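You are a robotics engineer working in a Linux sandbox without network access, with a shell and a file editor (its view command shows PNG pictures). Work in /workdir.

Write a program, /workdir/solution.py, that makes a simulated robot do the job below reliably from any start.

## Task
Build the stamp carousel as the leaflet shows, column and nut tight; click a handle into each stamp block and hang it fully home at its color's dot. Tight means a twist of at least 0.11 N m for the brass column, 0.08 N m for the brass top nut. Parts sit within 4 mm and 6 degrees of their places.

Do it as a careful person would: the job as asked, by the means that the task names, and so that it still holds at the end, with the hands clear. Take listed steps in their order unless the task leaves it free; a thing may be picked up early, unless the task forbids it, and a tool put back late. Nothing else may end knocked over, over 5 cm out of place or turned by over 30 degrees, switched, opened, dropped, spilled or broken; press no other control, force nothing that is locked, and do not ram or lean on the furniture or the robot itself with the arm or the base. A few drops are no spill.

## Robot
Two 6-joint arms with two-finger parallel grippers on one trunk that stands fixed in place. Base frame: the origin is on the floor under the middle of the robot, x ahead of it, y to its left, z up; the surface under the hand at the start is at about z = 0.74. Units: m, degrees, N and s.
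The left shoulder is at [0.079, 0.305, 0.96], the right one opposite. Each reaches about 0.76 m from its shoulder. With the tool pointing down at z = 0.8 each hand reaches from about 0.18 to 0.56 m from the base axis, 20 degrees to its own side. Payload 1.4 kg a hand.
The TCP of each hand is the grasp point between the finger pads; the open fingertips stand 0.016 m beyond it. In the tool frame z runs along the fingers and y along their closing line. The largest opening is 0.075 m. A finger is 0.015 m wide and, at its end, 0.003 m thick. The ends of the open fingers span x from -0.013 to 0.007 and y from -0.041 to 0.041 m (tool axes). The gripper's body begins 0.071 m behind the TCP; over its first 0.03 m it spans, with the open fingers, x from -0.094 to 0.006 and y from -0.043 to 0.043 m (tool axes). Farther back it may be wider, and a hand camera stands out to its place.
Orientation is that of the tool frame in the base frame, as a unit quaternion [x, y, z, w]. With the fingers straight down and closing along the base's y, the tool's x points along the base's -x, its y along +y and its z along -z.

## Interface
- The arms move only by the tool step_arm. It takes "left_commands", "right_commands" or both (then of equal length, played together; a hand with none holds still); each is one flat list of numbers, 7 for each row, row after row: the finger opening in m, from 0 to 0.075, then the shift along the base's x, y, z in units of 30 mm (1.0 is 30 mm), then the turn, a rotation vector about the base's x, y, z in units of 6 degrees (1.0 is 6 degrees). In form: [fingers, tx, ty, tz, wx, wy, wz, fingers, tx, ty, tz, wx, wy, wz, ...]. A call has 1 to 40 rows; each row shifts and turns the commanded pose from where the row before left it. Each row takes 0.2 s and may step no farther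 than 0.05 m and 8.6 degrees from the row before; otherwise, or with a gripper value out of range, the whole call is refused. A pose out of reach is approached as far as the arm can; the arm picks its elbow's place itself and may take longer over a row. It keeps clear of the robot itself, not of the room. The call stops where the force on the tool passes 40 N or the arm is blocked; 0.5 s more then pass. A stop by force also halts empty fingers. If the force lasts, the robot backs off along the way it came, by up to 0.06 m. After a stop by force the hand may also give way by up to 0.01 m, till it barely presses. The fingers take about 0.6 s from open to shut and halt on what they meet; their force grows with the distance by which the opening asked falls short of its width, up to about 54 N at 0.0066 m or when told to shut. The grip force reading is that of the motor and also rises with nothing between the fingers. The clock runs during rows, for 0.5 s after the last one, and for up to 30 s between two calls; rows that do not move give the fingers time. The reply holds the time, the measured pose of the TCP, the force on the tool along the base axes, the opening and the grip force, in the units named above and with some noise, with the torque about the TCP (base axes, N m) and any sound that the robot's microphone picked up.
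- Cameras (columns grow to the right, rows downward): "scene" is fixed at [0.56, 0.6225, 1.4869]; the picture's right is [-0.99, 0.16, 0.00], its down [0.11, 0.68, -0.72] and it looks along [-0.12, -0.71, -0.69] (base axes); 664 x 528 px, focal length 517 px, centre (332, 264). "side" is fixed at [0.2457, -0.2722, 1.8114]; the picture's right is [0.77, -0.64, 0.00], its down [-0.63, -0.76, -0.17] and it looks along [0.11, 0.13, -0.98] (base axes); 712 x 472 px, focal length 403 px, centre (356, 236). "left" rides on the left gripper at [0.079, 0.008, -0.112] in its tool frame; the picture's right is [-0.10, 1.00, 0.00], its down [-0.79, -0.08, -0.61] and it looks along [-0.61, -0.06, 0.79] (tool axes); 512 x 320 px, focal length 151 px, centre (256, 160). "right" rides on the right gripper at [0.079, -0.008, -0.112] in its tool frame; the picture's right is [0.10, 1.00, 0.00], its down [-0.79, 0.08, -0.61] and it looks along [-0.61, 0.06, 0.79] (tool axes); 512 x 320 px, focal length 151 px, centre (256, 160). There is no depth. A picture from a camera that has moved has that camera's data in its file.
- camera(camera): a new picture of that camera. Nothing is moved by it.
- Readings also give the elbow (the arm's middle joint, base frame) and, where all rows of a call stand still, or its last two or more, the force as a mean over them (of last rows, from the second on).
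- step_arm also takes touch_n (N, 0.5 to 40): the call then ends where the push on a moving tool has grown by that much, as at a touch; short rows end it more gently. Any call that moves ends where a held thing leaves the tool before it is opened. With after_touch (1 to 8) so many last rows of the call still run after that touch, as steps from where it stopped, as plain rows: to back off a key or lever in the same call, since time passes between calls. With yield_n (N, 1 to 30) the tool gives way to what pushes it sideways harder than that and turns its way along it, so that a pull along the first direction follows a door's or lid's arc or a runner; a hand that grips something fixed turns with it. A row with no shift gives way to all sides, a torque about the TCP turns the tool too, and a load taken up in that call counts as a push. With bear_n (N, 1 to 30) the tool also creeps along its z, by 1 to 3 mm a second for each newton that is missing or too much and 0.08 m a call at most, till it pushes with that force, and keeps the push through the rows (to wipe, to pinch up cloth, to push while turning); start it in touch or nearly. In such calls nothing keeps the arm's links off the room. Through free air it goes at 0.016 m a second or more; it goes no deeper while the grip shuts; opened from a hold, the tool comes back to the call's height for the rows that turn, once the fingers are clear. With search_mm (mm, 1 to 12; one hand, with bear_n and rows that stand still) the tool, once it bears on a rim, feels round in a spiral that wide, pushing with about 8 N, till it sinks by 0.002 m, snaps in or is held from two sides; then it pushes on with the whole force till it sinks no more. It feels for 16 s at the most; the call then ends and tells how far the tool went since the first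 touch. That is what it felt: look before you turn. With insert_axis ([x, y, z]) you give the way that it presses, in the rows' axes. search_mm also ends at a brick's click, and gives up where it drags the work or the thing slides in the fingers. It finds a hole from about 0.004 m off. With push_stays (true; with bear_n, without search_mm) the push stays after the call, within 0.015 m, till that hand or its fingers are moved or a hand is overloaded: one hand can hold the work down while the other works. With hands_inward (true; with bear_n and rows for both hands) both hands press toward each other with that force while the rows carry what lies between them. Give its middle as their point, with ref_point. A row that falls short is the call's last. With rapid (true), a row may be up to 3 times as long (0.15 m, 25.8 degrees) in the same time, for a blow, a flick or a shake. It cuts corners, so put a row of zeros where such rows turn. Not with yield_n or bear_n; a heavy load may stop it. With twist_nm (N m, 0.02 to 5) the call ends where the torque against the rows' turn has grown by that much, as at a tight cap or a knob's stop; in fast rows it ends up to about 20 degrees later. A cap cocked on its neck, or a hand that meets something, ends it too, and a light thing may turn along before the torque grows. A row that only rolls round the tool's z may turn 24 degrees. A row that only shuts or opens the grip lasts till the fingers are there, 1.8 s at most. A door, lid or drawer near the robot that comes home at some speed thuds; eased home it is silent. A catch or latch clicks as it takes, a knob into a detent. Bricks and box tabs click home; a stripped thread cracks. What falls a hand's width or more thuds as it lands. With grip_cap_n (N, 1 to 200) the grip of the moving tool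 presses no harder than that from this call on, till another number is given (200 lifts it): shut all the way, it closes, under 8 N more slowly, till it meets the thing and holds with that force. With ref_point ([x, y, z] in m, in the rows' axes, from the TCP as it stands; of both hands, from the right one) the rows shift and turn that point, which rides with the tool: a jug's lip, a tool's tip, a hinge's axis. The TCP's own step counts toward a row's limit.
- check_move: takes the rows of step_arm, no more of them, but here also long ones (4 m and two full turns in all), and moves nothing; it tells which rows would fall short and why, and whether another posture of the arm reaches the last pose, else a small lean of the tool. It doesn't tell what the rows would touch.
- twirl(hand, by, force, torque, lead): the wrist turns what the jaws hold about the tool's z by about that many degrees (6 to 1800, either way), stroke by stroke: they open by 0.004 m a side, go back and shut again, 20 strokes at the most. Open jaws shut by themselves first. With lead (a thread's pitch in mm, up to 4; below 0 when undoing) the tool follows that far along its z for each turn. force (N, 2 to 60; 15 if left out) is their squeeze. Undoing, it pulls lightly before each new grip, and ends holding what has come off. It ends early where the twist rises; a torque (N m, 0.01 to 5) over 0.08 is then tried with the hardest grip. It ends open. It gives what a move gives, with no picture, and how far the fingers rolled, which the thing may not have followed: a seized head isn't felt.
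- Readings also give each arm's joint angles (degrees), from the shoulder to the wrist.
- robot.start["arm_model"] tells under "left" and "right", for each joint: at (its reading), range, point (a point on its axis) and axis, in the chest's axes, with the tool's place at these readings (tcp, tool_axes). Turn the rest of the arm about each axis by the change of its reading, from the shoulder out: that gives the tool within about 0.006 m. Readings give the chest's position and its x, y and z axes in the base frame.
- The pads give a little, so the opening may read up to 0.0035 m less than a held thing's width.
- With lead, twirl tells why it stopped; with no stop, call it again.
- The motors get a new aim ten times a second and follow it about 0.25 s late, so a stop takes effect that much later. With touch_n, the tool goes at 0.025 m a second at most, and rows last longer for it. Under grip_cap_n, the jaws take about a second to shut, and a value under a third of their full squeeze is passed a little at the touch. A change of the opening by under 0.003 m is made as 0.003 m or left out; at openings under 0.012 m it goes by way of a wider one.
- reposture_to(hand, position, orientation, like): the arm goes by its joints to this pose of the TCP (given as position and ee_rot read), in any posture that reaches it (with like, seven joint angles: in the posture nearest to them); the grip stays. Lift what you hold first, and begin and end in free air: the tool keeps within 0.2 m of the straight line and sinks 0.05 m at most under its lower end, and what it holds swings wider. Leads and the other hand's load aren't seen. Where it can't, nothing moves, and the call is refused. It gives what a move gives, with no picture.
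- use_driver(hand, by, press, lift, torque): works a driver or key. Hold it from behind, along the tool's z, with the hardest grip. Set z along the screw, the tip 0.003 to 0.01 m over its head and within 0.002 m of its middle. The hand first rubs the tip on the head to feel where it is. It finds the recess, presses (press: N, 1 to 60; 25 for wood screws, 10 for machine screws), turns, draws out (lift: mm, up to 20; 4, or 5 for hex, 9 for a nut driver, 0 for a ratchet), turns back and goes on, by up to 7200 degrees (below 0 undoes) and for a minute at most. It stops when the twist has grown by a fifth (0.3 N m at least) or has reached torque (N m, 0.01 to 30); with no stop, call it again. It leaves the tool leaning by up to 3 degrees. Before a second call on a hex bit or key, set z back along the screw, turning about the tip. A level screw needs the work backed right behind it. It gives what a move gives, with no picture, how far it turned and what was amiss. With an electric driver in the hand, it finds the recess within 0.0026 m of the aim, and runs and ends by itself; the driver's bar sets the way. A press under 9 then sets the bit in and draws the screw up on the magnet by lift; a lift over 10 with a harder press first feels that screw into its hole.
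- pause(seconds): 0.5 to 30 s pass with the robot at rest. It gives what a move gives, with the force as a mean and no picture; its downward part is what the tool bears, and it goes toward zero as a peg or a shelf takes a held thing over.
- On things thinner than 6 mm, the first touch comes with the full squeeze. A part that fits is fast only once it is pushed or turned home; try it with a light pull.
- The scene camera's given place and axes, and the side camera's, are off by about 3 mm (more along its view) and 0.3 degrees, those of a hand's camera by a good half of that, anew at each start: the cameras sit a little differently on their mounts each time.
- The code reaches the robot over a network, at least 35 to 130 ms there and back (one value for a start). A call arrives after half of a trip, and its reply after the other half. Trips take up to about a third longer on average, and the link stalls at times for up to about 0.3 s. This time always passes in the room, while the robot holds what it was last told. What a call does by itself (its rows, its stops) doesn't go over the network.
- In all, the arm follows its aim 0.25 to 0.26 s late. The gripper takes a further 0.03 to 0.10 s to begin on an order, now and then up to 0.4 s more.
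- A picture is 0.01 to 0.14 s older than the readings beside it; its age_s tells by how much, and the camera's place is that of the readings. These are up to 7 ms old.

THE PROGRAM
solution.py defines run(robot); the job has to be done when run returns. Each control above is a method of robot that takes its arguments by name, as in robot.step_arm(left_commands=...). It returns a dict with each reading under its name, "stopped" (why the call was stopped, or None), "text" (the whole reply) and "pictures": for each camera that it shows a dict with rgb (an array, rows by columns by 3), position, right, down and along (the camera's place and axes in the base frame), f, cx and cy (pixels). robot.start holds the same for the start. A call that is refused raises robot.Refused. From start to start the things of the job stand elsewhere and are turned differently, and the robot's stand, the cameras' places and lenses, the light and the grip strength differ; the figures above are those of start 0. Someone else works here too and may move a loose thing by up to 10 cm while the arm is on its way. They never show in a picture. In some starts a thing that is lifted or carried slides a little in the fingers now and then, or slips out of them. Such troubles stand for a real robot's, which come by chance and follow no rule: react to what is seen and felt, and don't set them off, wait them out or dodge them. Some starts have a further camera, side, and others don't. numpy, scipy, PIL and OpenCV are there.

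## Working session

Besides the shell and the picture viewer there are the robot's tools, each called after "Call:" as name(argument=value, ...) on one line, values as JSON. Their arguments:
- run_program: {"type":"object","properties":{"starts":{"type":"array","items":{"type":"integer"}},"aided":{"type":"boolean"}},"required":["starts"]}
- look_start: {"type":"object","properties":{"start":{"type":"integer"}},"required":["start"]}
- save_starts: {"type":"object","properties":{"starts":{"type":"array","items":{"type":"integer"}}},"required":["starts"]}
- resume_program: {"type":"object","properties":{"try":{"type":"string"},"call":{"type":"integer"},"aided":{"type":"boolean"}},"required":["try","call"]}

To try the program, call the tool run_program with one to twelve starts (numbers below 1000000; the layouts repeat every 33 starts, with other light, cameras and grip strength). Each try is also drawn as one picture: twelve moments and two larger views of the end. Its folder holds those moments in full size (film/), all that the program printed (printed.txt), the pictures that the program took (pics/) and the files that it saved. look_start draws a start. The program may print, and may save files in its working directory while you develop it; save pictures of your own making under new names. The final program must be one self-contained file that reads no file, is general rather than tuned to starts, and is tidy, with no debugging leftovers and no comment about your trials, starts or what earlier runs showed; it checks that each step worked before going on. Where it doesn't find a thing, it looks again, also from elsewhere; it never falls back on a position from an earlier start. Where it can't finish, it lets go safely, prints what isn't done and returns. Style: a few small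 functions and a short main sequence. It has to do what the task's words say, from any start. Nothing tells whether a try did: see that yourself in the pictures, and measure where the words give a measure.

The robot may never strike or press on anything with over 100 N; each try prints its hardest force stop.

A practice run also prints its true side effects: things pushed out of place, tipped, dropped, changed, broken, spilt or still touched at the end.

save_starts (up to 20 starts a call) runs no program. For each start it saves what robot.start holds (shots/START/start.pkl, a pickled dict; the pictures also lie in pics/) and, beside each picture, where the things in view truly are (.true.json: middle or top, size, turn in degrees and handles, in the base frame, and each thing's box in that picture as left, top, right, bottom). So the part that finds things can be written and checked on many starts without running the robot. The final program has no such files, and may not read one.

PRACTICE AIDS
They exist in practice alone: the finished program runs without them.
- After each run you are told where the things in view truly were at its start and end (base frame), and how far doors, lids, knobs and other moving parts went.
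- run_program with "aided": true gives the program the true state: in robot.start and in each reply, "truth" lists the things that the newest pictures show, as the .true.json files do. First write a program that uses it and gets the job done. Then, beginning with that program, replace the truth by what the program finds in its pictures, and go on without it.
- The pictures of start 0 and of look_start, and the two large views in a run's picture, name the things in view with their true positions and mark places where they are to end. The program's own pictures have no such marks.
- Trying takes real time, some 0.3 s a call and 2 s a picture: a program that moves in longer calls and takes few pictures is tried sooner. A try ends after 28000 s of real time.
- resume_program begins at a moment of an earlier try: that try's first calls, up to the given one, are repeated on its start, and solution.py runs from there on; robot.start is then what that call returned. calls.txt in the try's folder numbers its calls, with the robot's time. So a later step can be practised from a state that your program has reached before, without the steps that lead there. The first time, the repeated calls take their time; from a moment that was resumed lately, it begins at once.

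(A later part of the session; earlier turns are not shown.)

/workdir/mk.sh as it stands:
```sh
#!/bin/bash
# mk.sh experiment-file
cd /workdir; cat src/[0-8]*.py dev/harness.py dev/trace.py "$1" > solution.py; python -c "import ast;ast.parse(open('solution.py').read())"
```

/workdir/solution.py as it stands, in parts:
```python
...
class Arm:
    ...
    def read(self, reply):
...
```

```bash
cd /workdir && cat src/60_plan.py
```

```text
# ---------------------------------------------------------------- choosing holds

ROLLS = spin(np.arange(0, 360, 15))
BACK = frame(-UP * 0.05)        # from where a hand closes in along its fingers
LIFT = UP * 0.04
FROM_ABOVE, ACROSS = (0, 10, 20, 30, 40, 47, 53, -15, -30), (90, 75, 60, 45, 40, 105, 120, -90, -75, -60, -105, -120, -135)

# Where parts are held, in mm: from and to which height, how wide they are there, and the tilts of the hand.
KNOB, NECK, FERRULE = (41, 53, 24.6, FROM_ABOVE + ACROSS), (17, 26, 10, ACROSS), (8.5, 13, 16, ACROSS)
STATIONS = {
    'foot': [(22, 30, 7.2, FROM_ABOVE)], 'wheel': [(8, 22, 26, FROM_ABOVE)], 'nut': [(7, 18, 26, FROM_ABOVE + ACROSS)],
    'block': [(6, 20, 38, FROM_ABOVE + ACROSS)], 'column': [(92, 106, 8, FROM_ABOVE), (30, 44, 17.6, ACROSS), (60, 74, 17.2, ACROSS)],
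    'handle': [KNOB, NECK, FERRULE], 'stamp': [(53, 65, 24.6, FROM_ABOVE + ACROSS), (6, 20, 38, ACROSS)]}


class Hold:
    """A way to hold a part: its axis lies between the pads, tilted from the fingers' direction."""

    def __init__(self, station, tilt, place, margin):
        low, high, self.width = np.array(station[:3]) / 1000
        self.tilt, self.height, self.opening = tilt, (low + high) / 2, min(self.width + 2 * margin, OPEN)
        self.force = 12 if high - low < 0.006 else 200      # a narrow rim topples under a hard squeeze
        self.mount = frame(place) @ pitch(180 + tilt) @ frame(-UP * self.height)
        x, _, z = carry(self.mount, UP * np.linspace(low, high, 9)[:, None]).T
        depth = np.min([0.0175 - z, 0.004 - x, 0.75 * (x + 0.012) + 0.66 * (0.0175 - z)], 0)
        self.cost = 6 * (1 - np.clip(depth / 0.006, 0, 1).mean()) + 40 * norm(place - PAD) + 0.008 / margin


@lru_cache(maxsize=None)
def holds(kind):
    """The holds in which the fingers meet nothing of the part but its station, the best first."""
    shape, found = SHAPES[kind], []
    for station in STATIONS[kind.split()[-1]]:
        margins = (0.008, 0.004) if kind == 'handle' else (0.01,)
        for tilt, x, z, margin in product(station[3], (-0.001, -0.004, -0.008), (0.005, 0.008, 0.011, 0.014), margins):
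            hold = Hold(station, tilt, np.array([x, 0, z]), margin)
            hold.cost += 1000 * max(0.0035 - shape.gap(carry(inverse(hold.mount), hand(hold.opening).surface)).min(), 0)
            if hold.cost < 6.2 and hand(hold.width + 0.002).gap(carry(hold.mount, shape.surface)).min() > 0:
                found.append(hold)
    return sorted(found, key=lambda hold: hold.cost)


class Goal:
    """Poses that a part may take, each at a cost; the way that it comes there from; who may bring it, how tilted."""

    def __init__(self, poses, way=LIFT, costs=0.0, arms=None, tilt=180):
        self.poses, self.way, self.costs, self.arms, self.tilt = poses, way, costs, arms, tilt


def where(part):
    """The goal of taking a part up from where it is."""
    return Goal(part.pose @ spin(bearing(part.pose[2, :3])) @ ROLLS)


def strain(arm, tools, way):
    """The cost of working at these poses: leaning, near the end of a joint's range, or just as it went wrong before."""
    room = np.min([arm.room(poses) for poses in (tools, tools @ BACK, frame(way) @ tools)], 0)
    lean = angle(axis(tools), -UP)
    askew = angle(-tools[..., :3, 0] * [1, 1, 0], (spot(tools) - arm.chain.root) * [1, 1, 0])
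    cramped = (np.maximum(15 - room, 0) / 8) ** 2 + 2.5 * np.maximum(4 - room, 0)
    again = sum((norm(spot(tools) - spot(pose)) < 0.07) & (norm(tools[..., :3, :3] - pose[:3, :3]).max(-1) < 0.5) for pose in arm.mishaps)
    return np.where(room > 0.5, cramped + (lean / 35) ** 2 + (askew / 120) ** 2 + 1.5 * again, np.inf)


def crowding(gap):
    return np.inf if gap < -0.001 else (max(0.009 - gap, 0) / 0.004) ** 2 + 4000 * max(0.0015 - gap, 0)


def cheapest(bounds, extra, limit=np.inf):
    """The least of bounds[i] + extra(i, how much it may be) under a limit, and its i."""
    best = limit, None
    for i in np.argsort(bounds):
        if bounds[i] >= best[0] - 0.2:
            break
        cost = bounds[i] + extra(i, best[0] - bounds[i])
        if cost < best[0]:
            best = cost, i
    return best if best[1] is not None else (np.inf, None)


def work_clearance(arm, opening, tool, way, cloud):
    poses = np.array([tool, tool @ frame(spot(BACK) / 2), tool @ BACK, frame(way / 2) @ tool, frame(way) @ tool])
    return clearance(arm.rig, hand(opening), poses, cloud[norm(cloud - spot(tool, -0.1)) < 0.27]).min()


def best_tool(arm, mount, opening, goal, cloud, limit=np.inf):
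    """The cost and pose of the hand that has a part at its goal in the easiest way."""
    tools = goal.poses @ inverse(mount)
    above = carry(tools, hand(opening).corners)[..., 2].min(-1) > TABLE
    bounds = np.full(len(tools), np.inf)
    if above.any():
        bounds[above] = strain(arm, tools[above], goal.way)
    cost, i = cheapest(bounds + goal.costs, lambda i, _: crowding(work_clearance(arm, opening, tools[i], goal.way, cloud)), limit)
    return cost, None if i is None else tools[i]


def tool_for(arm, part, mount, opening, goal):
    tool = best_tool(arm, mount, opening, goal, others_than(arm.rig, part))[1]
    if tool is None:
        raise Trouble(f'the {arm.name} hand has no room to work with the {part.kind}')
    return tool


def best_hold(arm, part, goals, choice, limit):
    """The cost and hold with which an arm best has a part at all these goals."""
    choice = [hold for hold in choice if all(abs(hold.tilt) <= goal.tilt for goal in goals)]
    if not choice or any(arm not in (goal.arms or arm.rig.arms) for goal in goals):
        return np.inf, None
    cloud = others_than(arm.rig, part)
    tools = goals[0].poses @ inverse(np.array([hold.mount for hold in choice]))[:, None]
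    least = strain(arm, tools, goals[0].way).min(1) + sum(np.min(goal.costs) for goal in goals)

    def extra(i, spare):
        total = -least[i]
        for goal in goals:
            if total < spare:
                total += best_tool(arm, choice[i].mount, choice[i].opening, goal, cloud, spare - total)[0]
        return total
    cost, i = cheapest([hold.cost for hold in choice] + least, extra, limit)
    return cost, None if i is None else choice[i]


def route(rig, part, goal):
    """The cheapest way for a part to its goal: its cost, and the arms with their holds in turn."""
    choice, best = holds(part.kind), (30.0, [])
    for arm in sorted(rig.arms, key=lambda arm: norm(part.middle - arm.chain.root)):
        cost, hold = best_hold(arm, part, [where(part), goal], choice, best[0])
        if hold:
            best = cost, [(arm, hold)]
    low = [hold for hold in choice if hold.height < 0.4 * part.shape.height and abs(hold.tilt) > 55]
    high = [hold for hold in choice if hold.height > 0.75 * part.shape.height and abs(hold.tilt) < 25]
    for arm in rig.arms if low and high else ():
        first, giving = best_hold(arm, part, [where(part)], low, best[0])
        second, taking = best_hold(arm.other, part, [goal], high, best[0] - first)
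        if taking and giving:
            best = first + second, [(arm, giving), (arm.other, taking)]
    return best


def meeting(part, hold):
    """Poses for the hand that holds a part and for the other one to take it over, low above the table."""
    giver, taker, count = part.holder, part.holder.other, 20000
    places = RANDOM.uniform([0.25, -0.3, TABLE + 0.04], [0.6, 0.3, TABLE + 0.22], (count, 3))
    poses = frame(places, Rotation.random(count, random_state=RANDOM).as_matrix()) @ frame(-UP * part.shape.middle)
    gives = poses @ inverse(part.mount)
    takes = poses @ spin(RANDOM.uniform(0, 360, count)) @ inverse(hold.mount)
    risk = 15 * (places[:, 2] - TABLE) + 30 * np.maximum(0.12 - on_map(giver.rig.table.edge, places, 0.0), 0)
    cloud = others_than(giver.rig, part)
    giving = hand(giver.width + 0.02)

    def extra(i, _):
        room = min(work_clearance(giver, giver.width + 0.02, gives[i], 0 * UP, cloud),
                   work_clearance(taker, hold.opening, takes[i], 0 * UP, cloud),
                   clearance(giver.rig, part.shape, poses[i], cloud))
        between = work_clearance(taker, hold.opening, takes[i], 0 * UP, carry(gives[i], giving.surface))
        return crowding(room / 3) + crowding(between / 1.5)
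    i = cheapest(strain(giver, gives, 0 * UP) + strain(taker, takes, 0 * UP) + risk, extra)[1]
    if i is None:
        raise Trouble('the hands find no place to meet')
    return gives[i], takes[i]


def free_places(rig, part, dislike):
    """The goal of resting a part on bare table, at places that are disliked the least."""
    places = GRID[::2, ::2].reshape(-1, 3)
    size = max(part.shape.radius, part.shape.height * 0.7 * (part.shape.rests[0][1] > 0))
    spare = free_room(rig, places, part) - size
    if rig.site is not None and part.kind != 'foot':
        spare = np.minimum(spare, norm(places - rig.site) - SITE_ROOM - 0.01)
    costs = np.where(spare > 0.008, dislike(places) + 40 * np.maximum(0.04 - spare, 0), np.inf)
    best = np.argsort(costs)[RANDOM.integers(0, 1 + RANDOM.integers(0, 250, 240))]
    makeshift = (np.arange(240) % 4 == 0) * (len(part.shape.rests) > 1)
    height, tilt = np.array(part.shape.rests)[makeshift * 1].T
    poses = frame(places[best] + np.outer(height / 1000, UP)) @ spin(RANDOM.uniform(0, 360, 240)) @ pitch(tilt)
    poses = poses @ ROLLS[RANDOM.integers(0, 24, 240)] @ frame(-UP * part.shape.middle)
    return Goal(poses, costs=costs[best] - min(costs.min(), 99) + 12 * makeshift)


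def remoteness(arms, places):
    """How awkward places are for these arms."""
    spans = np.array([norm((places - arm.chain.root)[..., :2]) for arm in arms])
    return (np.maximum(spans - 0.43, 0) ** 2 + np.maximum(0.3 - spans, 0) ** 2).sum(0) / 0.06 ** 2


def detour(rig, part, goal, arms):
    """The cost of getting a part to its goal by way of a place handy for these arms, the route there, and that place."""
    nearer = free_places(rig, part, partial(remoteness, arms))
    (cost, steps), before = route(rig, part, nearer), part.pose
    if not steps:
        return np.inf, [], None
    arm, hold = steps[-1]
    part.pose = tool_for(arm, part, hold.mount, hold.opening, nearer) @ hold.mount
    onward, nearer, part.pose = route(rig, part, goal)[0], where(part), before
    return cost + onward, steps, nearer
```

```bash
cd /workdir && cat src/70_skills.py
```

```text
# ---------------------------------------------------------------- looking at parts

OUTLOOKS = [([0.31, 0.30, 0.91], (0, 15, 0)), ([0.50, 0.33, 0.90], (35, 22, 0)),
            ([0.50, 0.08, 0.90], (-15, 28, -25)), ([0.33, 0.05, 0.90], (-70, 10, -40))]       # for the left hand


def look_round(arm, stray):
    """Pictures of the table from several sides, each from up to so far off the usual place."""
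    views = []
    for place, (yaw, lean, toward) in OUTLOOKS:
        tool = frame(np.multiply(place, [1, arm.sign, 1]), attitude(yaw * arm.sign, lean, toward * arm.sign))
        q = arm.joints(tool) + stray * RANDOM.uniform(-1, 1, 6) * [1, 0, 0, 0, 1, 3]
        free = [q for q in [raised(arm, q, up) for up in (0, 5, 10, 20)] if path_clearance(arm, [q], obstacles(arm)) > 0.03]
        if free:
            travel(arm, arm.pose(free[0]))
            views.append(arm.look())
    swing_over(arm, arm.joints(arm.home))
    return views


def survey(rig):
    """Looks over the table with all cameras, and searches for the parts that are not where they were."""
    first = rig.table is None
    park(rig)
    if first:
        rig.scene()
    views = [view for arm in rig.arms for view in look_round(arm, 0.0 if first else 0.15)]
    if first:
        rig.calibration.freeze(views)
    views.append(rig.scene())
    rig.table = rig.table or Table(views)
    for part in [part for part in rig.parts if not part.built and not part.holder]:
        if not measured(rig, part, views, 0.55):
            rig.parts.remove(part)
    for kind in SHAPES:
        count = rig.stock.count(kind) - len(parts(rig, kind))
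        rig.parts += search(kind, count, views, rig.table.top, rig.parts) if count else []
    if first:
        rig.table.note_clutter(rig.parts)
    return views


def parts(rig, kind):
    return [part for part in rig.parts if part.kind == kind]


def the(rig, kind):
    if not parts(rig, kind):
        raise Trouble(f'the {kind} is not to be seen')
    return parts(rig, kind)[0]


def gripped(part):
    """The freedom of a part between the pads."""
    tool = part.holder.pose()
    shifts, turns = tool[:3, :3].T * [[0.002], [0.001], [0.0012]], tool[:3, :3].T * [[0.008], [0.035], [0.008]]
    return np.block([[shifts, 0 * shifts], [np.cross(turns, part.middle - carry(tool, PAD[None])), turns]])


def measured(rig, part, views, least=0.3):
    """Fits a part's pose to new pictures; tells whether they bear it out.  All that is built moves with what carries it."""
    before, others = part.pose, [other for other in rig.parts if other is not part]
    for view in views if part.holder and part.shape.material == 'brass' else []:
        view.shares['brass'] = cv2.add(view.shares['brass'], view.shares['walnut'])     # it mirrors the hand's shade
    freedom = gripped(part) if part.holder else np.diag([0.003, 0.003, 0.0002, 0, 0, 0.15]) if part.built else resting(part.shape)
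    masked, turned = sights(views, sample(part), others), before @ ROLLS
    start = turned[agreement(part.shape, turned, masked).argmax()] if part.shape.dots and part.built else before
    pose, part.score = fit(part.shape, start, masked, freedom)
    if norm(spot(pose) - spot(start)) > 0.002:
        pose, part.score = fit(part.shape, pose, masked, freedom)
    if part.score > least:
        part.pose = pose
        for other in others if part.sure else []:
            if other.built:
                other.pose = pose @ inverse(before) @ other.pose
    return part.score > least


def measure(rig, part, views):
    if not measured(rig, part, views, 0.15 if part.holder or part.built else 0.3):
        raise Trouble(f'the {part.kind} is not where it should be')


# ---------------------------------------------------------------- taking parts up and putting them down

WEIGHT = {'foot': 11.5, 'column': 2.1, 'wheel': 1.0, 'nut': 0.8}


def park(rig):
    for arm in sorted(rig.arms, key=lambda arm: bool(arm.load)):
        if norm(spot(arm.pose()) - spot(arm.home)) > 0.03:
            swing_over(arm, arm.joints(arm.home))


def reach(arm, tool, within=0.001, tip=PAD, step=0.01):
    """Moves straight to a pose and makes sure that the pads, or the tip of an upright load, are there."""
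    arm.line(tool, step)
    if not arm.settle(tool, within, tip, axis(tool) if tip is PAD else UP):
        raise Trouble(f'something is in the way of the {arm.name} hand')


def close(arm, width, force=200):
    arm.grip(0, force)
    if not -0.004 < arm.width - width < 0.002:
        raise Trouble(f'the {arm.name} hand missed its hold')


def grasp(arm, part, hold, tool, looks=True):
    """Closes the hand on a part, measuring it twice on the way."""
    mount, arm.hold, arm.opening = inverse(tool) @ part.pose, hold, hold.opening
    travel(arm, tool @ BACK)
    for share, within in ((0.5, 0.003), (0, 0.001)):
        if looks:
            measure(arm.rig, part, [eye.look() for eye in (arm, part.holder) if eye])
        reach(arm, part.pose @ inverse(mount) @ frame(spot(BACK) * share), within, step=0.007)
    close(arm, hold.width, hold.force)
    part.pass_to(arm)
    across, lengthwise = spot(part.mount, hold.height) * [0, 1, 0], axis(part.mount)
    part.mount = nudged(part.mount, np.r_[-across, rotvec(swing(lengthwise, lengthwise * [1, 0, 1]))], hold.height)


def back_off(arm, way):
    """Moves the hand along a way, as far as the arm allows."""
    poses = [frame(way * share) @ arm.pose() for share in (1, 0.7, 0.4)]
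    for pose in [pose for pose in poses if arm.room(pose) > -3][:1]:
        arm.line(pose, 0.01)


def withdraw(arm):
    """Opens the hand and draws it back along its fingers."""
    arm.press(0 * UP)
    if arm.load:
        arm.load.pass_to(None)
    arm.grip(max(arm.hold.opening, arm.opening))
    back_off(arm, -0.05 * axis(arm.pose()))


def lift(arm):
    lifted = frame(LIFT) @ arm.pose()
    arm.press(UP * WEIGHT.get(arm.load.kind, 0.0))
    arm.line(lifted, 0.008)
    measured(arm.rig, arm.load, [arm.look()])


def pick(arm, part, hold):
    grasp(arm, part, hold, tool_for(arm, part, hold.mount, hold.opening, where(part)))
    lift(arm)


def hand_over(part, hold):
    giver = part.holder
    gives, takes = meeting(part, hold)
    travel(giver, gives)
    grasp(giver.other, part, hold, giver.pose() @ inverse(gives) @ takes)
    withdraw(giver)
    part.holder.press(UP * WEIGHT.get(part.kind, 0.0))
    back_off(part.holder, -0.05 * axis(part.holder.pose()))


def take(part, steps):
    """Follows a route; returns the arm that then holds the part."""
    if not steps:
        raise Trouble(f'no hand can take the {part.kind} where it belongs')
    pick(steps[0][0], part, steps[0][1])
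    if steps[1:]:
        hand_over(part, steps[1][1])
    return part.holder


def ease(arm, goal):
    """What it costs to have the held part at a goal."""
    suits = arm in (goal.arms or arm.rig.arms) and abs(arm.hold.tilt) <= goal.tilt
    return best_tool(arm, arm.load.mount, arm.hold.opening, goal, others_than(arm.rig, arm.load))[0] if suits else np.inf


def empty_hands(rig):
    for arm in rig.arms:
        if arm.load:
            put(arm, free_places(rig, arm.load, partial(remoteness, [arm])))


def fetch(rig, part, goal):
    """Gets a part into a hand that can bring it to a goal, if need be by way of a handier place."""
    if part.holder and ease(part.holder, goal) < 9:
        return part.holder
    empty_hands(rig)
    cost, steps = route(rig, part, goal)
    if cost > 9:
        detours = [detour(rig, part, goal, arms) for arms in (rig.arms, [rig.left], [rig.right])]
        total, first_steps, nearer = min(detours, key=lambda entry: entry[0])
        if total < cost or first_steps and not steps:
            put(take(part, first_steps), nearer)
            steps = route(rig, part, goal)[1]
    return take(part, steps)


def bring(arm, goal):
    """Carries the held part to where its way to the goal begins; returns the part's pose at the goal."""
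    part = arm.load
    tool = tool_for(arm, part, part.mount, arm.hold.opening, goal)
    travel(arm, frame(goal.way) @ tool)
    return tool @ part.mount


def put(arm, goal):
    """Sets the held part down on the table."""
    part, pose = arm.load, bring(arm, goal)
    measured(arm.rig, part, [arm.look()])
    reach(arm, frame(UP * 0.006) @ pose @ inverse(part.mount), 0.003)
    arm.line(frame(-UP * 0.001) @ pose @ inverse(part.mount), 0.003)
    shift = (part.middle - spot(pose, part.shape.middle)) * [1, 1, 0]
    withdraw(arm)
    part.pose = frame(shift) @ pose
    measure(arm.rig, part, [arm.look()])


def move(rig, part, goal):
    put(fetch(rig, part, goal), goal)


# ---------------------------------------------------------------- fitting parts together

TIGHT = 0.2     # N m on the wrist at rest, well over its friction and over what is asked for
OFFSETS = np.array([[x, y, 0] for x, y in product(np.linspace(-0.006, 0.006, 31), repeat=2)])


def on_top(part, height, **demands):
    """The goal of standing on a part's axis."""
    return Goal(frame(spot(part.pose, height)) @ ROLLS, UP * 0.025, **demands)


def peck(arm, tool, carrying):
    """Sets the held part down from just above a pose of the hand, and presses lightly."""
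    if norm(arm.push - carrying):
        arm.follow(arm.straight(frame(UP * 0.002) @ arm.pose()), carrying)
        arm.line(frame(UP * (spot(tool) - spot(arm.pose()) + 0.004)) @ arm.pose(), 0.004)
    reach(arm, frame(UP * 0.0035) @ tool, 0.0007, spot(arm.load.mount), 0.004)
    arm.line(frame(-UP * 0.002) @ tool, 0.002)
    arm.press(carrying - 4.5 * UP)


def likeliest(landings, sunk, expected):
    """The offset at which a part most likely goes in, after it did or did not at others."""
    near = lambda points: np.exp(-(norm((OFFSETS[:, None] - points)[..., :2]) / 0.0012) ** 4)
    prior = (1 + (norm(OFFSETS - expected) / 0.003) ** 2) ** -3
    return OFFSETS[(near(OFFSETS) @ (prior * np.where(sunk, near(landings) + 0.003, 1 - 0.9 * near(landings)).prod(1))).argmax()]


def seat(arm, base, height, depth):
    """Sets the held part on the peg or hole of a base, trying round about until it sinks in by so much."""
    part, carrying = arm.load, arm.push
    axes = bring(arm, on_top(base, height))[:3, :3]
    back_off(arm, -0.015 * unit(arm.pose()[:3, 0] * [1, 1, 0]))      # out of the camera's sight of the base
    view = arm.look()
    measure(arm.rig, part, [view])
    if part.kind != 'wheel':        # it hides what it goes on
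        measure(arm.rig, base, [view])
    hole = spot(base.pose, height)
    tool = frame(hole, axes) @ inverse(part.mount)
    reach(arm, frame(UP * 0.012) @ tool, 0.002, spot(part.mount))
    landings, offset, drift, sight = np.zeros((0, 3)), 0 * UP, 0 * UP, (hole - view.eye) / (hole - view.eye)[2] - UP
    for _ in range(14):
        peck(arm, frame(offset - drift) @ tool, carrying)
        landings = np.vstack([landings, spot(part.pose) - hole])
        drift = drift + (landings[-1] - offset) * [1, 1, 0] / (len(landings) + 1)
        note('   peck', mm(offset), mm(landings[-1]), arm.force)
        rim = max(landings[:, 2].max(), -0.003)
        sunk = landings[:, 2] < max(rim - 0.55 * depth, -0.0055)
        if sunk[-1]:
            return
        offset = likeliest(landings, sunk, rim * sight) + UP * rim      # an error of depth lies along the line of sight
    raise Trouble(f'the {part.kind} does not go in')


def upright(centre, yaws):
    """Poses of a hand that points straight down with its pads at a point."""
    return frame(centre) @ spin(yaws) @ frame(-DOWN @ PAD, DOWN)


def roll(arm, start, centre, degrees, **options):
    """Turns the hand from a pose round the vertical through a point; returns why it stopped short."""
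    turns = spin(degrees * eased(int(abs(degrees) / 8) + 4))
    return arm.play(arm.rows([arm.joints(tool) for tool in frame(centre) @ turns @ frame(-centre) @ start]), **options)


def stroke_ends(arm, centre):
    """The yaws between which an upright hand can turn clockwise round a point."""
    yaws = bearing(centre - arm.chain.root) + np.arange(110, -111, -5)
    free = yaws[arm.room(upright(centre, yaws)) > 3]
    if len(free) < 12:
        raise Trouble(f'the {arm.name} hand has no room to turn')
    return free[0], free[-1]


def yaw_of(arm):
    ahead = bearing(spot(arm.pose()) - arm.chain.root)
    return ahead + (bearing(-arm.pose()[:3, 0]) - ahead + 180) % 360 - 180


def stroke(arm, centre, first, last):
    """Grips what stands at a centre and turns it clockwise; tells whether it was tight from the outset."""
    reach(arm, upright(centre, first), 0.0015)
    close(arm, 0.0255)
    roll(arm, upright(centre, first), centre, -10)
    tight = arm.torque[2] > TIGHT
    show(arm, 'test')
    if not tight:
        roll(arm, upright(centre, first - 10), centre, last - first + 10, twist_nm=0.3)
        show(arm, 'stroke')
    arm.grip(0.05)
    return tight


def tighten(arm, part, base, home, grip, turns):
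    """Screws a seated part down by about so many turns to its home height on a base, gripping it at a height."""
    rig, centre = arm.rig, spot(base.pose, home + grip)
    first, last = stroke_ends(arm, centre)
    part.built = True
    if arm.load:
        part.turned = max(yaw_of(arm) - last, 0)
        roll(arm, arm.pose(), centre, -part.turned)
        withdraw(arm)
    part.pose, arm.opening = frame(spot(base.pose, home + 0.004)), 0.05
    travel(arm, upright(centre, yaw_of(arm).clip(last, first)) @ frame(spot(BACK) * 0.7))
    measure(rig, base, [arm.look()])
    tight = False
    while not tight and part.turned < 360 * (turns + 4):
        centre = spot(base.pose, home + grip + 0.005 * max(1 - part.turned / 360 / turns, 0))
        roll(arm, upright(at_height(centre, spot(arm.pose(), PAD[2])[2]), yaw_of(arm)), centre, first - yaw_of(arm))
        tight = stroke(arm, centre, first, last) and part.turned > 180 * turns
        part.turned += max(first - yaw_of(arm), 30)
    withdraw(arm)
    part.pose = frame(spot(base.pose, home))
    if not tight:
        raise Trouble(f'the {part.kind} does not get tight')
    part.sure = True
    measured(rig, base, [arm.look()])
```

```bash
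cd /workdir && cat src/80_job.py src/85_main.py; cat dev/trace.py dev/e16.py dev/harness.py
```

```text
# ---------------------------------------------------------------- the job

HOME = 0.055        # from the wheel's axis to a stamp that is home in its slot
SITE_ROOM = 0.125       # kept clear round the carousel's axis


def choose_site(rig):
    """The arm that is to turn the screws, and a place for the carousel where it can do that from straight above."""
    foot = the(rig, 'foot')
    places = np.vstack([spot(foot.pose), GRID[::2, ::2].reshape(-1, 3)])
    edge, gap = on_map(rig.table.edge, places, 0.0), rig.table.gap(places)
    costs = 40 * np.maximum(0.11 - edge, 0) + 30 * np.maximum(0.2 - gap, 0) + 99 * ((edge < 0.07) | (gap < 0.08))
    costs[0] -= 2
    for part in rig.parts:
        if part is not foot:
            costs += (norm((places - part.middle)[:, :2]) < SITE_ROOM) * (1 if 'block' in part.kind else 3)
    spans = np.array([norm((places - arm.chain.root)[:, :2]) for arm in rig.arms])
    costs = costs + ((spans - 0.38) / 0.04) ** 2 + 99 * (spans > 0.425) + ((spans[::-1] - 0.56) / 0.04) ** 2
    side, index = np.unravel_index(costs.argmin(), costs.shape)
    return rig.arms[side], at_height(places[index], TABLE)


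def stand_foot(rig):
    rig.builder, rig.site = choose_site(rig)
    foot = the(rig, 'foot')
    for part in rig.parts:
        if part is not foot and norm((part.middle - rig.site)[:2]) < SITE_ROOM:
            move(rig, part, free_places(rig, part, partial(remoteness, [rig.builder] if 'block' in part.kind else rig.arms)))
    if norm((foot.middle - rig.site)[:2]) > 0.005:
        move(rig, foot, Goal(frame(rig.site) @ ROLLS))
    foot.pose, foot.built, foot.sure = frame(at_height(foot.middle, TABLE)), True, True


def screw_on(rig, kind, base, top, sink, home, grip, turns):
    """Sets a part on the thread that ends at a height over a base, and tightens it."""
    part = the(rig, kind)
    if not part.built:
        seat(fetch(rig, part, on_top(base, top, arms=[rig.builder], tilt=0)), base, top, sink)
    tighten(rig.builder, part, base, home, grip, turns)


def fit_column(rig):
    screw_on(rig, 'column', the(rig, 'foot'), top=0.03, sink=0.005, home=0.02, grip=0.083, turns=4)


def fit_wheel(rig):
    """Threads the wheel on the spindle's tip, from where it slides down once it is let go."""
    wheel, column = the(rig, 'wheel'), the(rig, 'column')
    seat(fetch(rig, wheel, on_top(column, 0.117, tilt=35)), column, 0.117, 0.008)
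    arm, yaw = wheel.holder, spin(bearing(wheel.pose[:3, 0]))
    withdraw(arm)
    wheel.pose, wheel.built = frame(spot(column.pose, 0.0845)) @ yaw, True
    wheel.sure = measured(rig, wheel, [arm.look()], 0.5)
    if not wheel.sure:
        wheel.pose, wheel.built = frame(spot(column.pose, 0.108)) @ yaw, False
        raise Trouble('the wheel does not slide down')


def fit_nut(rig):
    screw_on(rig, 'nut', the(rig, 'wheel'), top=0.0325, sink=0.003, home=0.0235, grip=0.0125, turns=6)


def join(rig, block, handle):
    """Notes that a block and the handle in the hand have become a stamp."""
    arm, stamp = handle.holder, Part(block.kind.replace('block', 'stamp'), handle.pose @ frame(-UP * 0.012))
    handle.pass_to(None)
    stamp.pass_to(arm)
    rig.parts = [part for part in rig.parts if part not in (block, handle)] + [stamp]
    rig.stock.remove('handle')
    rig.stock[rig.stock.index(block.kind)] = stamp.kind


def easiest_handle(rig, goal):
    """The cost of bringing a handle to a goal, and that handle."""
    costs = [(ease(handle.holder, goal) - 9 if handle.holder else route(rig, handle, goal)[0], handle)
             for handle in parts(rig, 'handle') or [the(rig, 'handle')]]
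    return min(costs, key=lambda entry: entry[0])


def click_handle(colour, rig):
    block = the(rig, f'{colour} block')
    socket = lambda: on_top(block, 0.021, tilt=10)
    cost, handle = easiest_handle(rig, socket())
    remote = min(remoteness([arm], block.middle) for arm in rig.arms) > 2
    if remote or cost > 8 or block.holder or angle(axis(block.pose), UP) > 20:
        move(rig, block, free_places(rig, block, partial(remoteness, rig.arms)))
        cost, handle = easiest_handle(rig, socket())
    arm, rig.heard = fetch(rig, handle, socket()), ''
    seat(arm, block, 0.021, 0.0075)
    for force in (20, 28):
        arm.press(-force * UP)
        show(arm, 'pressed')
        if 'snap' in rig.heard:
            arm.press(0 * UP)
            return join(rig, block, handle)
    raise Trouble(f'the handle does not click into the {colour} block')


def slot(wheel, colour, radius, over=0.0):
    """Where a stamp's bottom is in or before its slot, with its knob so far over the wheel."""
    return carry(wheel.pose, [level(SLOT[colour]) * radius + UP * (over - 0.0465)])[0]


def slot_goal(wheel, colour):
    return Goal(frame(slot(wheel, colour, HOME, 0.005)) @ ROLLS, slot(wheel, colour, HOME + 0.05) - slot(wheel, colour, HOME))


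def offer(rig, stamp, colour):
    """Brings a stamp to the mouth of its slot."""
    wheel = the(rig, 'wheel')
    if stamp.holder and spot(stamp.pose)[2] < TABLE + 0.01:
        (lift if ease(stamp.holder, slot_goal(wheel, colour)) < 4 else withdraw)(stamp.holder)
    arm = fetch(rig, stamp, slot_goal(wheel, colour))
    axes = bring(arm, slot_goal(wheel, colour))[:3, :3]
    for radius in (0.09, 0.078):
        views = [arm.look(), rig.scene()]
        measure(rig, stamp, views)
        measure(rig, wheel, views)
        reach(arm, frame(slot(wheel, colour, radius, 0.007), axes) @ inverse(stamp.mount), 0.0015, spot(stamp.mount, 0.04))
    stamp.built = True


def retake(rig, stamp):
    """Takes hold of a stamp that hangs in its slot."""
    hanging, choice = Goal(stamp.pose @ ROLLS, UP * 0.005), [hold for hold in holds(stamp.kind) if hold.height > 0.05]
    (_, hold), arm = min(((best_hold(arm, stamp, [hanging], choice, 30), arm) for arm in rig.arms), key=lambda entry: entry[0][0])
    if not hold:
        raise Trouble(f'no hand can take the {stamp.kind}')
    grasp(arm, stamp, hold, tool_for(arm, stamp, hold.mount, hold.opening, hanging), looks=False)


def check_hanging(rig, stamp, colour, views):
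    """Sees by its knob whether a stamp is home, and whether it hangs in the wheel at all."""
    wheel = the(rig, 'wheel')
    home = slot(wheel, colour, HOME)
    knob = Part('knob', frame(home))
    masked = sights(views, sample(knob), [part for part in rig.parts if part not in (stamp, wheel)])
    places = frame([slot(wheel, colour, radius) for radius in np.arange(HOME, 0.075, 0.002)])
    start = places[agreement(knob.shape, places, masked).argmax()]
    stamp.pose, score = fit(knob.shape, start, masked, np.diag([0.002, 0.002, 0.0002, 0, 0, 0])[:3])
    stamp.built, stamp.sure = score > 0.2, score > 0.2 and norm((spot(stamp.pose) - home)[:2]) < 0.0035
    note('   hanging', colour, '%.2f' % score, mm(spot(stamp.pose) - home), 'r %.1f' % (1000 * norm((stamp.middle - wheel.middle)[:2])))


def hang_stamp(colour, rig):
    stamp, wheel = the(rig, f'{colour} stamp'), the(rig, 'wheel')
    place = partial(slot, wheel, colour)
    retake(rig, stamp) if stamp.built else offer(rig, stamp, colour)
    arm = stamp.holder
    arm.line(frame(place(HOME - 0.001, 0.006) - spot(stamp.pose)) @ arm.pose(), 0.003)
    arm.press(3 * unit(place(0) - place(1)))
    arm.line(frame(UP * (place(HOME, 0.001) - spot(stamp.pose))) @ arm.pose(), 0.002)
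    show(arm, 'down r %.1f z %.1f' % (1000 * norm((stamp.middle - wheel.middle)[:2]), 1000 * (spot(stamp.pose) - place(HOME))[2]))
    withdraw(arm)
    views = [arm.look(), rig.scene()]
    measure(rig, wheel, views)
    check_hanging(rig, stamp, colour, views)
    if not stamp.sure:
        raise Trouble(f'the {colour} stamp is not home')


def check_stamps(rig):
    """Looks at the finished carousel, and hangs again what is not home."""
    views = survey(rig)
    measure(rig, the(rig, 'wheel'), views)
    for colour in COLOURS:
        check_hanging(rig, the(rig, f'{colour} stamp'), colour, views)
    for colour in COLOURS:
        if not the(rig, f'{colour} stamp').sure:
            hang_stamp(colour, rig)


# ---------------------------------------------------------------- the main sequence

def free_hands(rig):
    """After a mishap: eases off, lifts what is still held and not built in, and draws the other hands back."""
    for arm in rig.arms:
        arm.mishaps.append(arm.pose())
        arm.press(0 * UP)
        if arm.load and (arm.load.built or abs(arm.width - arm.hold.width + 0.001) > 0.006):
            arm.load.pass_to(None)
        if arm.load:
            back_off(arm, LIFT)
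        elif arm.hold and norm(spot(arm.pose()) - spot(arm.home)) > 0.03:
            withdraw(arm)


def attempt(rig, step):
    """Carries out a step; after a mishap it looks over the table and tries again.  Tells whether it got done."""
    for tries in range(6):
        try:
            if tries:
                free_hands(rig)
                survey(rig)
            step(rig)
            return True
        except Trouble as trouble:
            print('Trouble:', trouble); note('TROUBLE', trouble)
    return False


def steps():
    yield 'look over the table', survey
    yield 'stand the foot in a free place', stand_foot
    yield 'screw the column on', fit_column
    yield 'put the wheel on', fit_wheel
    yield 'screw the nut on', fit_nut
    for colour in ('orange', 'red', 'purple', 'blue', 'green', 'yellow'):
        yield f'click a handle into the {colour} block', partial(click_handle, colour)
        yield f'hang the {colour} stamp', partial(hang_stamp, colour)
    yield 'check the stamps', check_stamps


def run(robot):
    rig, todo = Rig(robot), list(steps())
    while todo and attempt(rig, todo[0][1]):
        todo.pop(0)
    if todo:
        print('Not done:', '; '.join(name for name, _ in todo))
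    for tidy in (free_hands, empty_hands, park) if todo else (park,):
        attempt(rig, tidy)

# ---- tracing
def traced(name, after=None):
    f = globals()[name]
    def g(*a, **k):
        rig = next((x if isinstance(x, Rig) else x.rig if isinstance(x, Arm) else x.holder.rig for x in a if isinstance(x, (Rig, Arm)) or isinstance(x, Part) and x.holder), None)
        t = time.process_time(); head = f"#{rig.robot.n} t={rig.robot.last['time_s']:.0f} {name} " + ' '.join(x.name[0].upper() if isinstance(x, Arm) else x.kind for x in a if isinstance(x, (Arm, Part)))
        if not after: note(head)
        r = f(*a, **k)
        if after: note('  ' + head, after(r, *a, **k), '(%.1fs)' % (time.process_time() - t))
        return r
    globals()[name] = g
def mm(v): return '[' + ' '.join('%.1f' % (x * 1000) for x in v) + ']'
def holdstr(h): return 's%.0f tilt%d at%s o%.0f c%.1f' % (h.height * 1000, h.tilt, mm(spot(h.mount, h.height)[::2]), h.opening * 1000, h.cost)
def nearest_truth(rig, part):
    c = spot(part.pose, part.shape.height / 2); key = part.kind.replace(' block', ' stamp')
    if 'stamp' in part.kind: c = spot(part.pose, 0.0105)
    ts = [t for t in rig.robot.truth or [] if key in t['name']]
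    if not ts: return ''
    t = min(ts, key=lambda t: norm(np.array(t['centre']) - c))
    return 'true-' + mm(c - t['centre']) + ' tilt %.1f/%d' % (angle(axis(part.pose), UP), t['tilt'])
_measured = measured
def measured(rig, part, views, least=0.3):
    t = time.process_time(); before = part.pose; r = _measured(rig, part, views, least); d = part.middle - spot(before, part.shape.middle)
    s = 'sc %.2f d%s r%.1f ' % (part.score, mm(d), np.degrees(norm(rotvec(part.pose @ inverse(before)))))
    if part.holder: s += 'in hand %s a%s ' % (mm(spot(part.mount, part.holder.hold.height)), np.round(axis(part.mount), 2))
    else: s += 'at ' + mm(spot(part.pose)) + ' '
    note(f'  #{rig.robot.n} meas {part.kind}', s + nearest_truth(rig, part), '' if r else 'FAILED'); return r
traced('route', lambda r, *a: 'cost %.1f ' % r[0] + ' | '.join(arm.name[0].upper() + ' ' + holdstr(h) for arm, h in r[1]))
for _n in ('pick', 'hand_over', 'put', 'seat', 'survey', 'move'): traced(_n)
def snap(rig, name):
    checkpoint(rig, name)
def run(robot):
    try: experiment(robot)
    except Exception: traceback.print_exc(limit=-3, file=sys.stdout); note(traceback.format_exc())
_run_steps=steps
def experiment(robot):
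    rig=Rig(Spy(robot))
    for i,(name,step) in enumerate(steps()):
        note('=====',name,'call',rig.robot.n,'t',rig.robot.last['time_s'])
        if not attempt(rig,step): print('NOT DONE',name); return
        snap(rig,str(i))
    park(rig); note('END call',rig.robot.n,'t',rig.robot.last['time_s']); print('DONE')

# ================================================================ development harness
import pickle, time, os, sys, traceback, zlib
np.set_printoptions(precision=4, suppress=True, linewidth=170)
LOG = []
class Spy:
    def __init__(s, robot):
        s.r = robot; s.start = robot.start; s.Refused = robot.Refused; s.last = robot.start; s.n = 0; s.truth = robot.start.get('truth')
        s.file = None if isinstance(robot, Fake) else open('log.pkl', 'wb'); s.keep('start', {}, robot.start)
    def keep(s, *entry):
        if s.file: pickle.dump(entry, s.file); s.file.flush()
    def __getattr__(s, name):
        if name.startswith('_') or name == 'r': raise AttributeError(name)
        def f(**k):
            r = getattr(s.r, name)(**k); s.n += 1
            if 'left_position' in r: s.last = r
            if r.get('truth'): s.truth = r['truth']
            s.keep(name, k, r); return r
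        return f
class Fake:
    Refused = Exception
    def __init__(s, start): s.start = start
def note(*a):
    with open('notes.txt', 'a') as f: print(*a, file=f)
def show(arm, tag=''):
    T = arm.pose(); L = arm.rig.robot.last; h = arm.name
    note(f"#{arm.rig.robot.n} t={L['time_s']:.0f} {tag} {h[0]}", np.round(spot(T)*1000, 1), 'lean %.0f yaw %.0f' % (angle(axis(T), -UP), bearing(-T[:3, 0])), 'F', L[h+'_ft_force'], 'Tz', L[h+'_ft_torque'][2], 'w', L[h+'_grip_width'], (L['stopped'] or '')[:50], arm.rig.heard[-30:])
def truths(rig, name, cams=('scene',)):
    out = []
    for c in cams:
        r = rig.robot.camera(camera=c)
        out += [t for t in r['truth'] if name in t['name'] and t not in out]
    return out
def tshow(rig, name, cams=('scene',)):
    ts = truths(rig, name, cams)
    for t in ts: note('   TRUE', t['name'], t['centre'], 'yaw', t['yaw'], 'tilt', t['tilt'], t['foot_top_z'])
    return ts
def flatten(o, memo):
    """own objects -> plain data"""
    if id(o) in memo: return ('@ref', memo[id(o)])
    if isinstance(o, Spy): return ('@spy',)
    if isinstance(o, Shape): return ('@shape', [k for k in SHAPES if SHAPES[k] is o][0])
    if type(o).__module__ == __name__ and hasattr(o, '__dict__'):
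        k = memo[id(o)] = len(memo)
        return ('@obj', k, type(o).__name__, {a: flatten(v, memo) for a, v in o.__dict__.items()})
    if type(o) in (list, tuple, set): return ('@seq', type(o).__name__, [flatten(v, memo) for v in o])
    if type(o) is dict: return ('@dict', {a: flatten(v, memo) for a, v in o.items()})
    return ('@val', o)
def unflatten(d, memo, spy):
    if d[0] == '@ref': return memo[d[1]]
    if d[0] == '@spy': return spy
    if d[0] == '@shape': return SHAPES[d[1]]
    if d[0] == '@obj':
        o = memo[d[1]] = object.__new__(globals()[d[2]])
        for a, v in d[3].items(): o.__dict__[a] = unflatten(v, memo, spy)
        return o
    if d[0] == '@seq': return {'list': list, 'tuple': tuple, 'set': set}[d[1]](unflatten(v, memo, spy) for v in d[2])
    if d[0] == '@dict': return {a: unflatten(v, memo, spy) for a, v in d[1].items()}
    return d[1]
def checkpoint(rig, name, extra=None):
    open(f'cp_{name}.pkl', 'wb').write(zlib.compress(pickle.dumps((flatten((rig, extra), {}), rig.robot.n, rig.robot.last)), 1)); note('CHECKPOINT', name, 'call', rig.robot.n)
def restore(robot, path):
    d, n, last = pickle.loads(zlib.decompress(open(path, 'rb').read())); spy = Spy(robot); spy.n = n; spy.last = last
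    return unflatten(d, {}, spy)
```

```bash
cd /workdir && ./mk.sh dev/e16.py && python -c "import ast;ast.parse(open('solution.py').read())"
```

```text
(no output)
```

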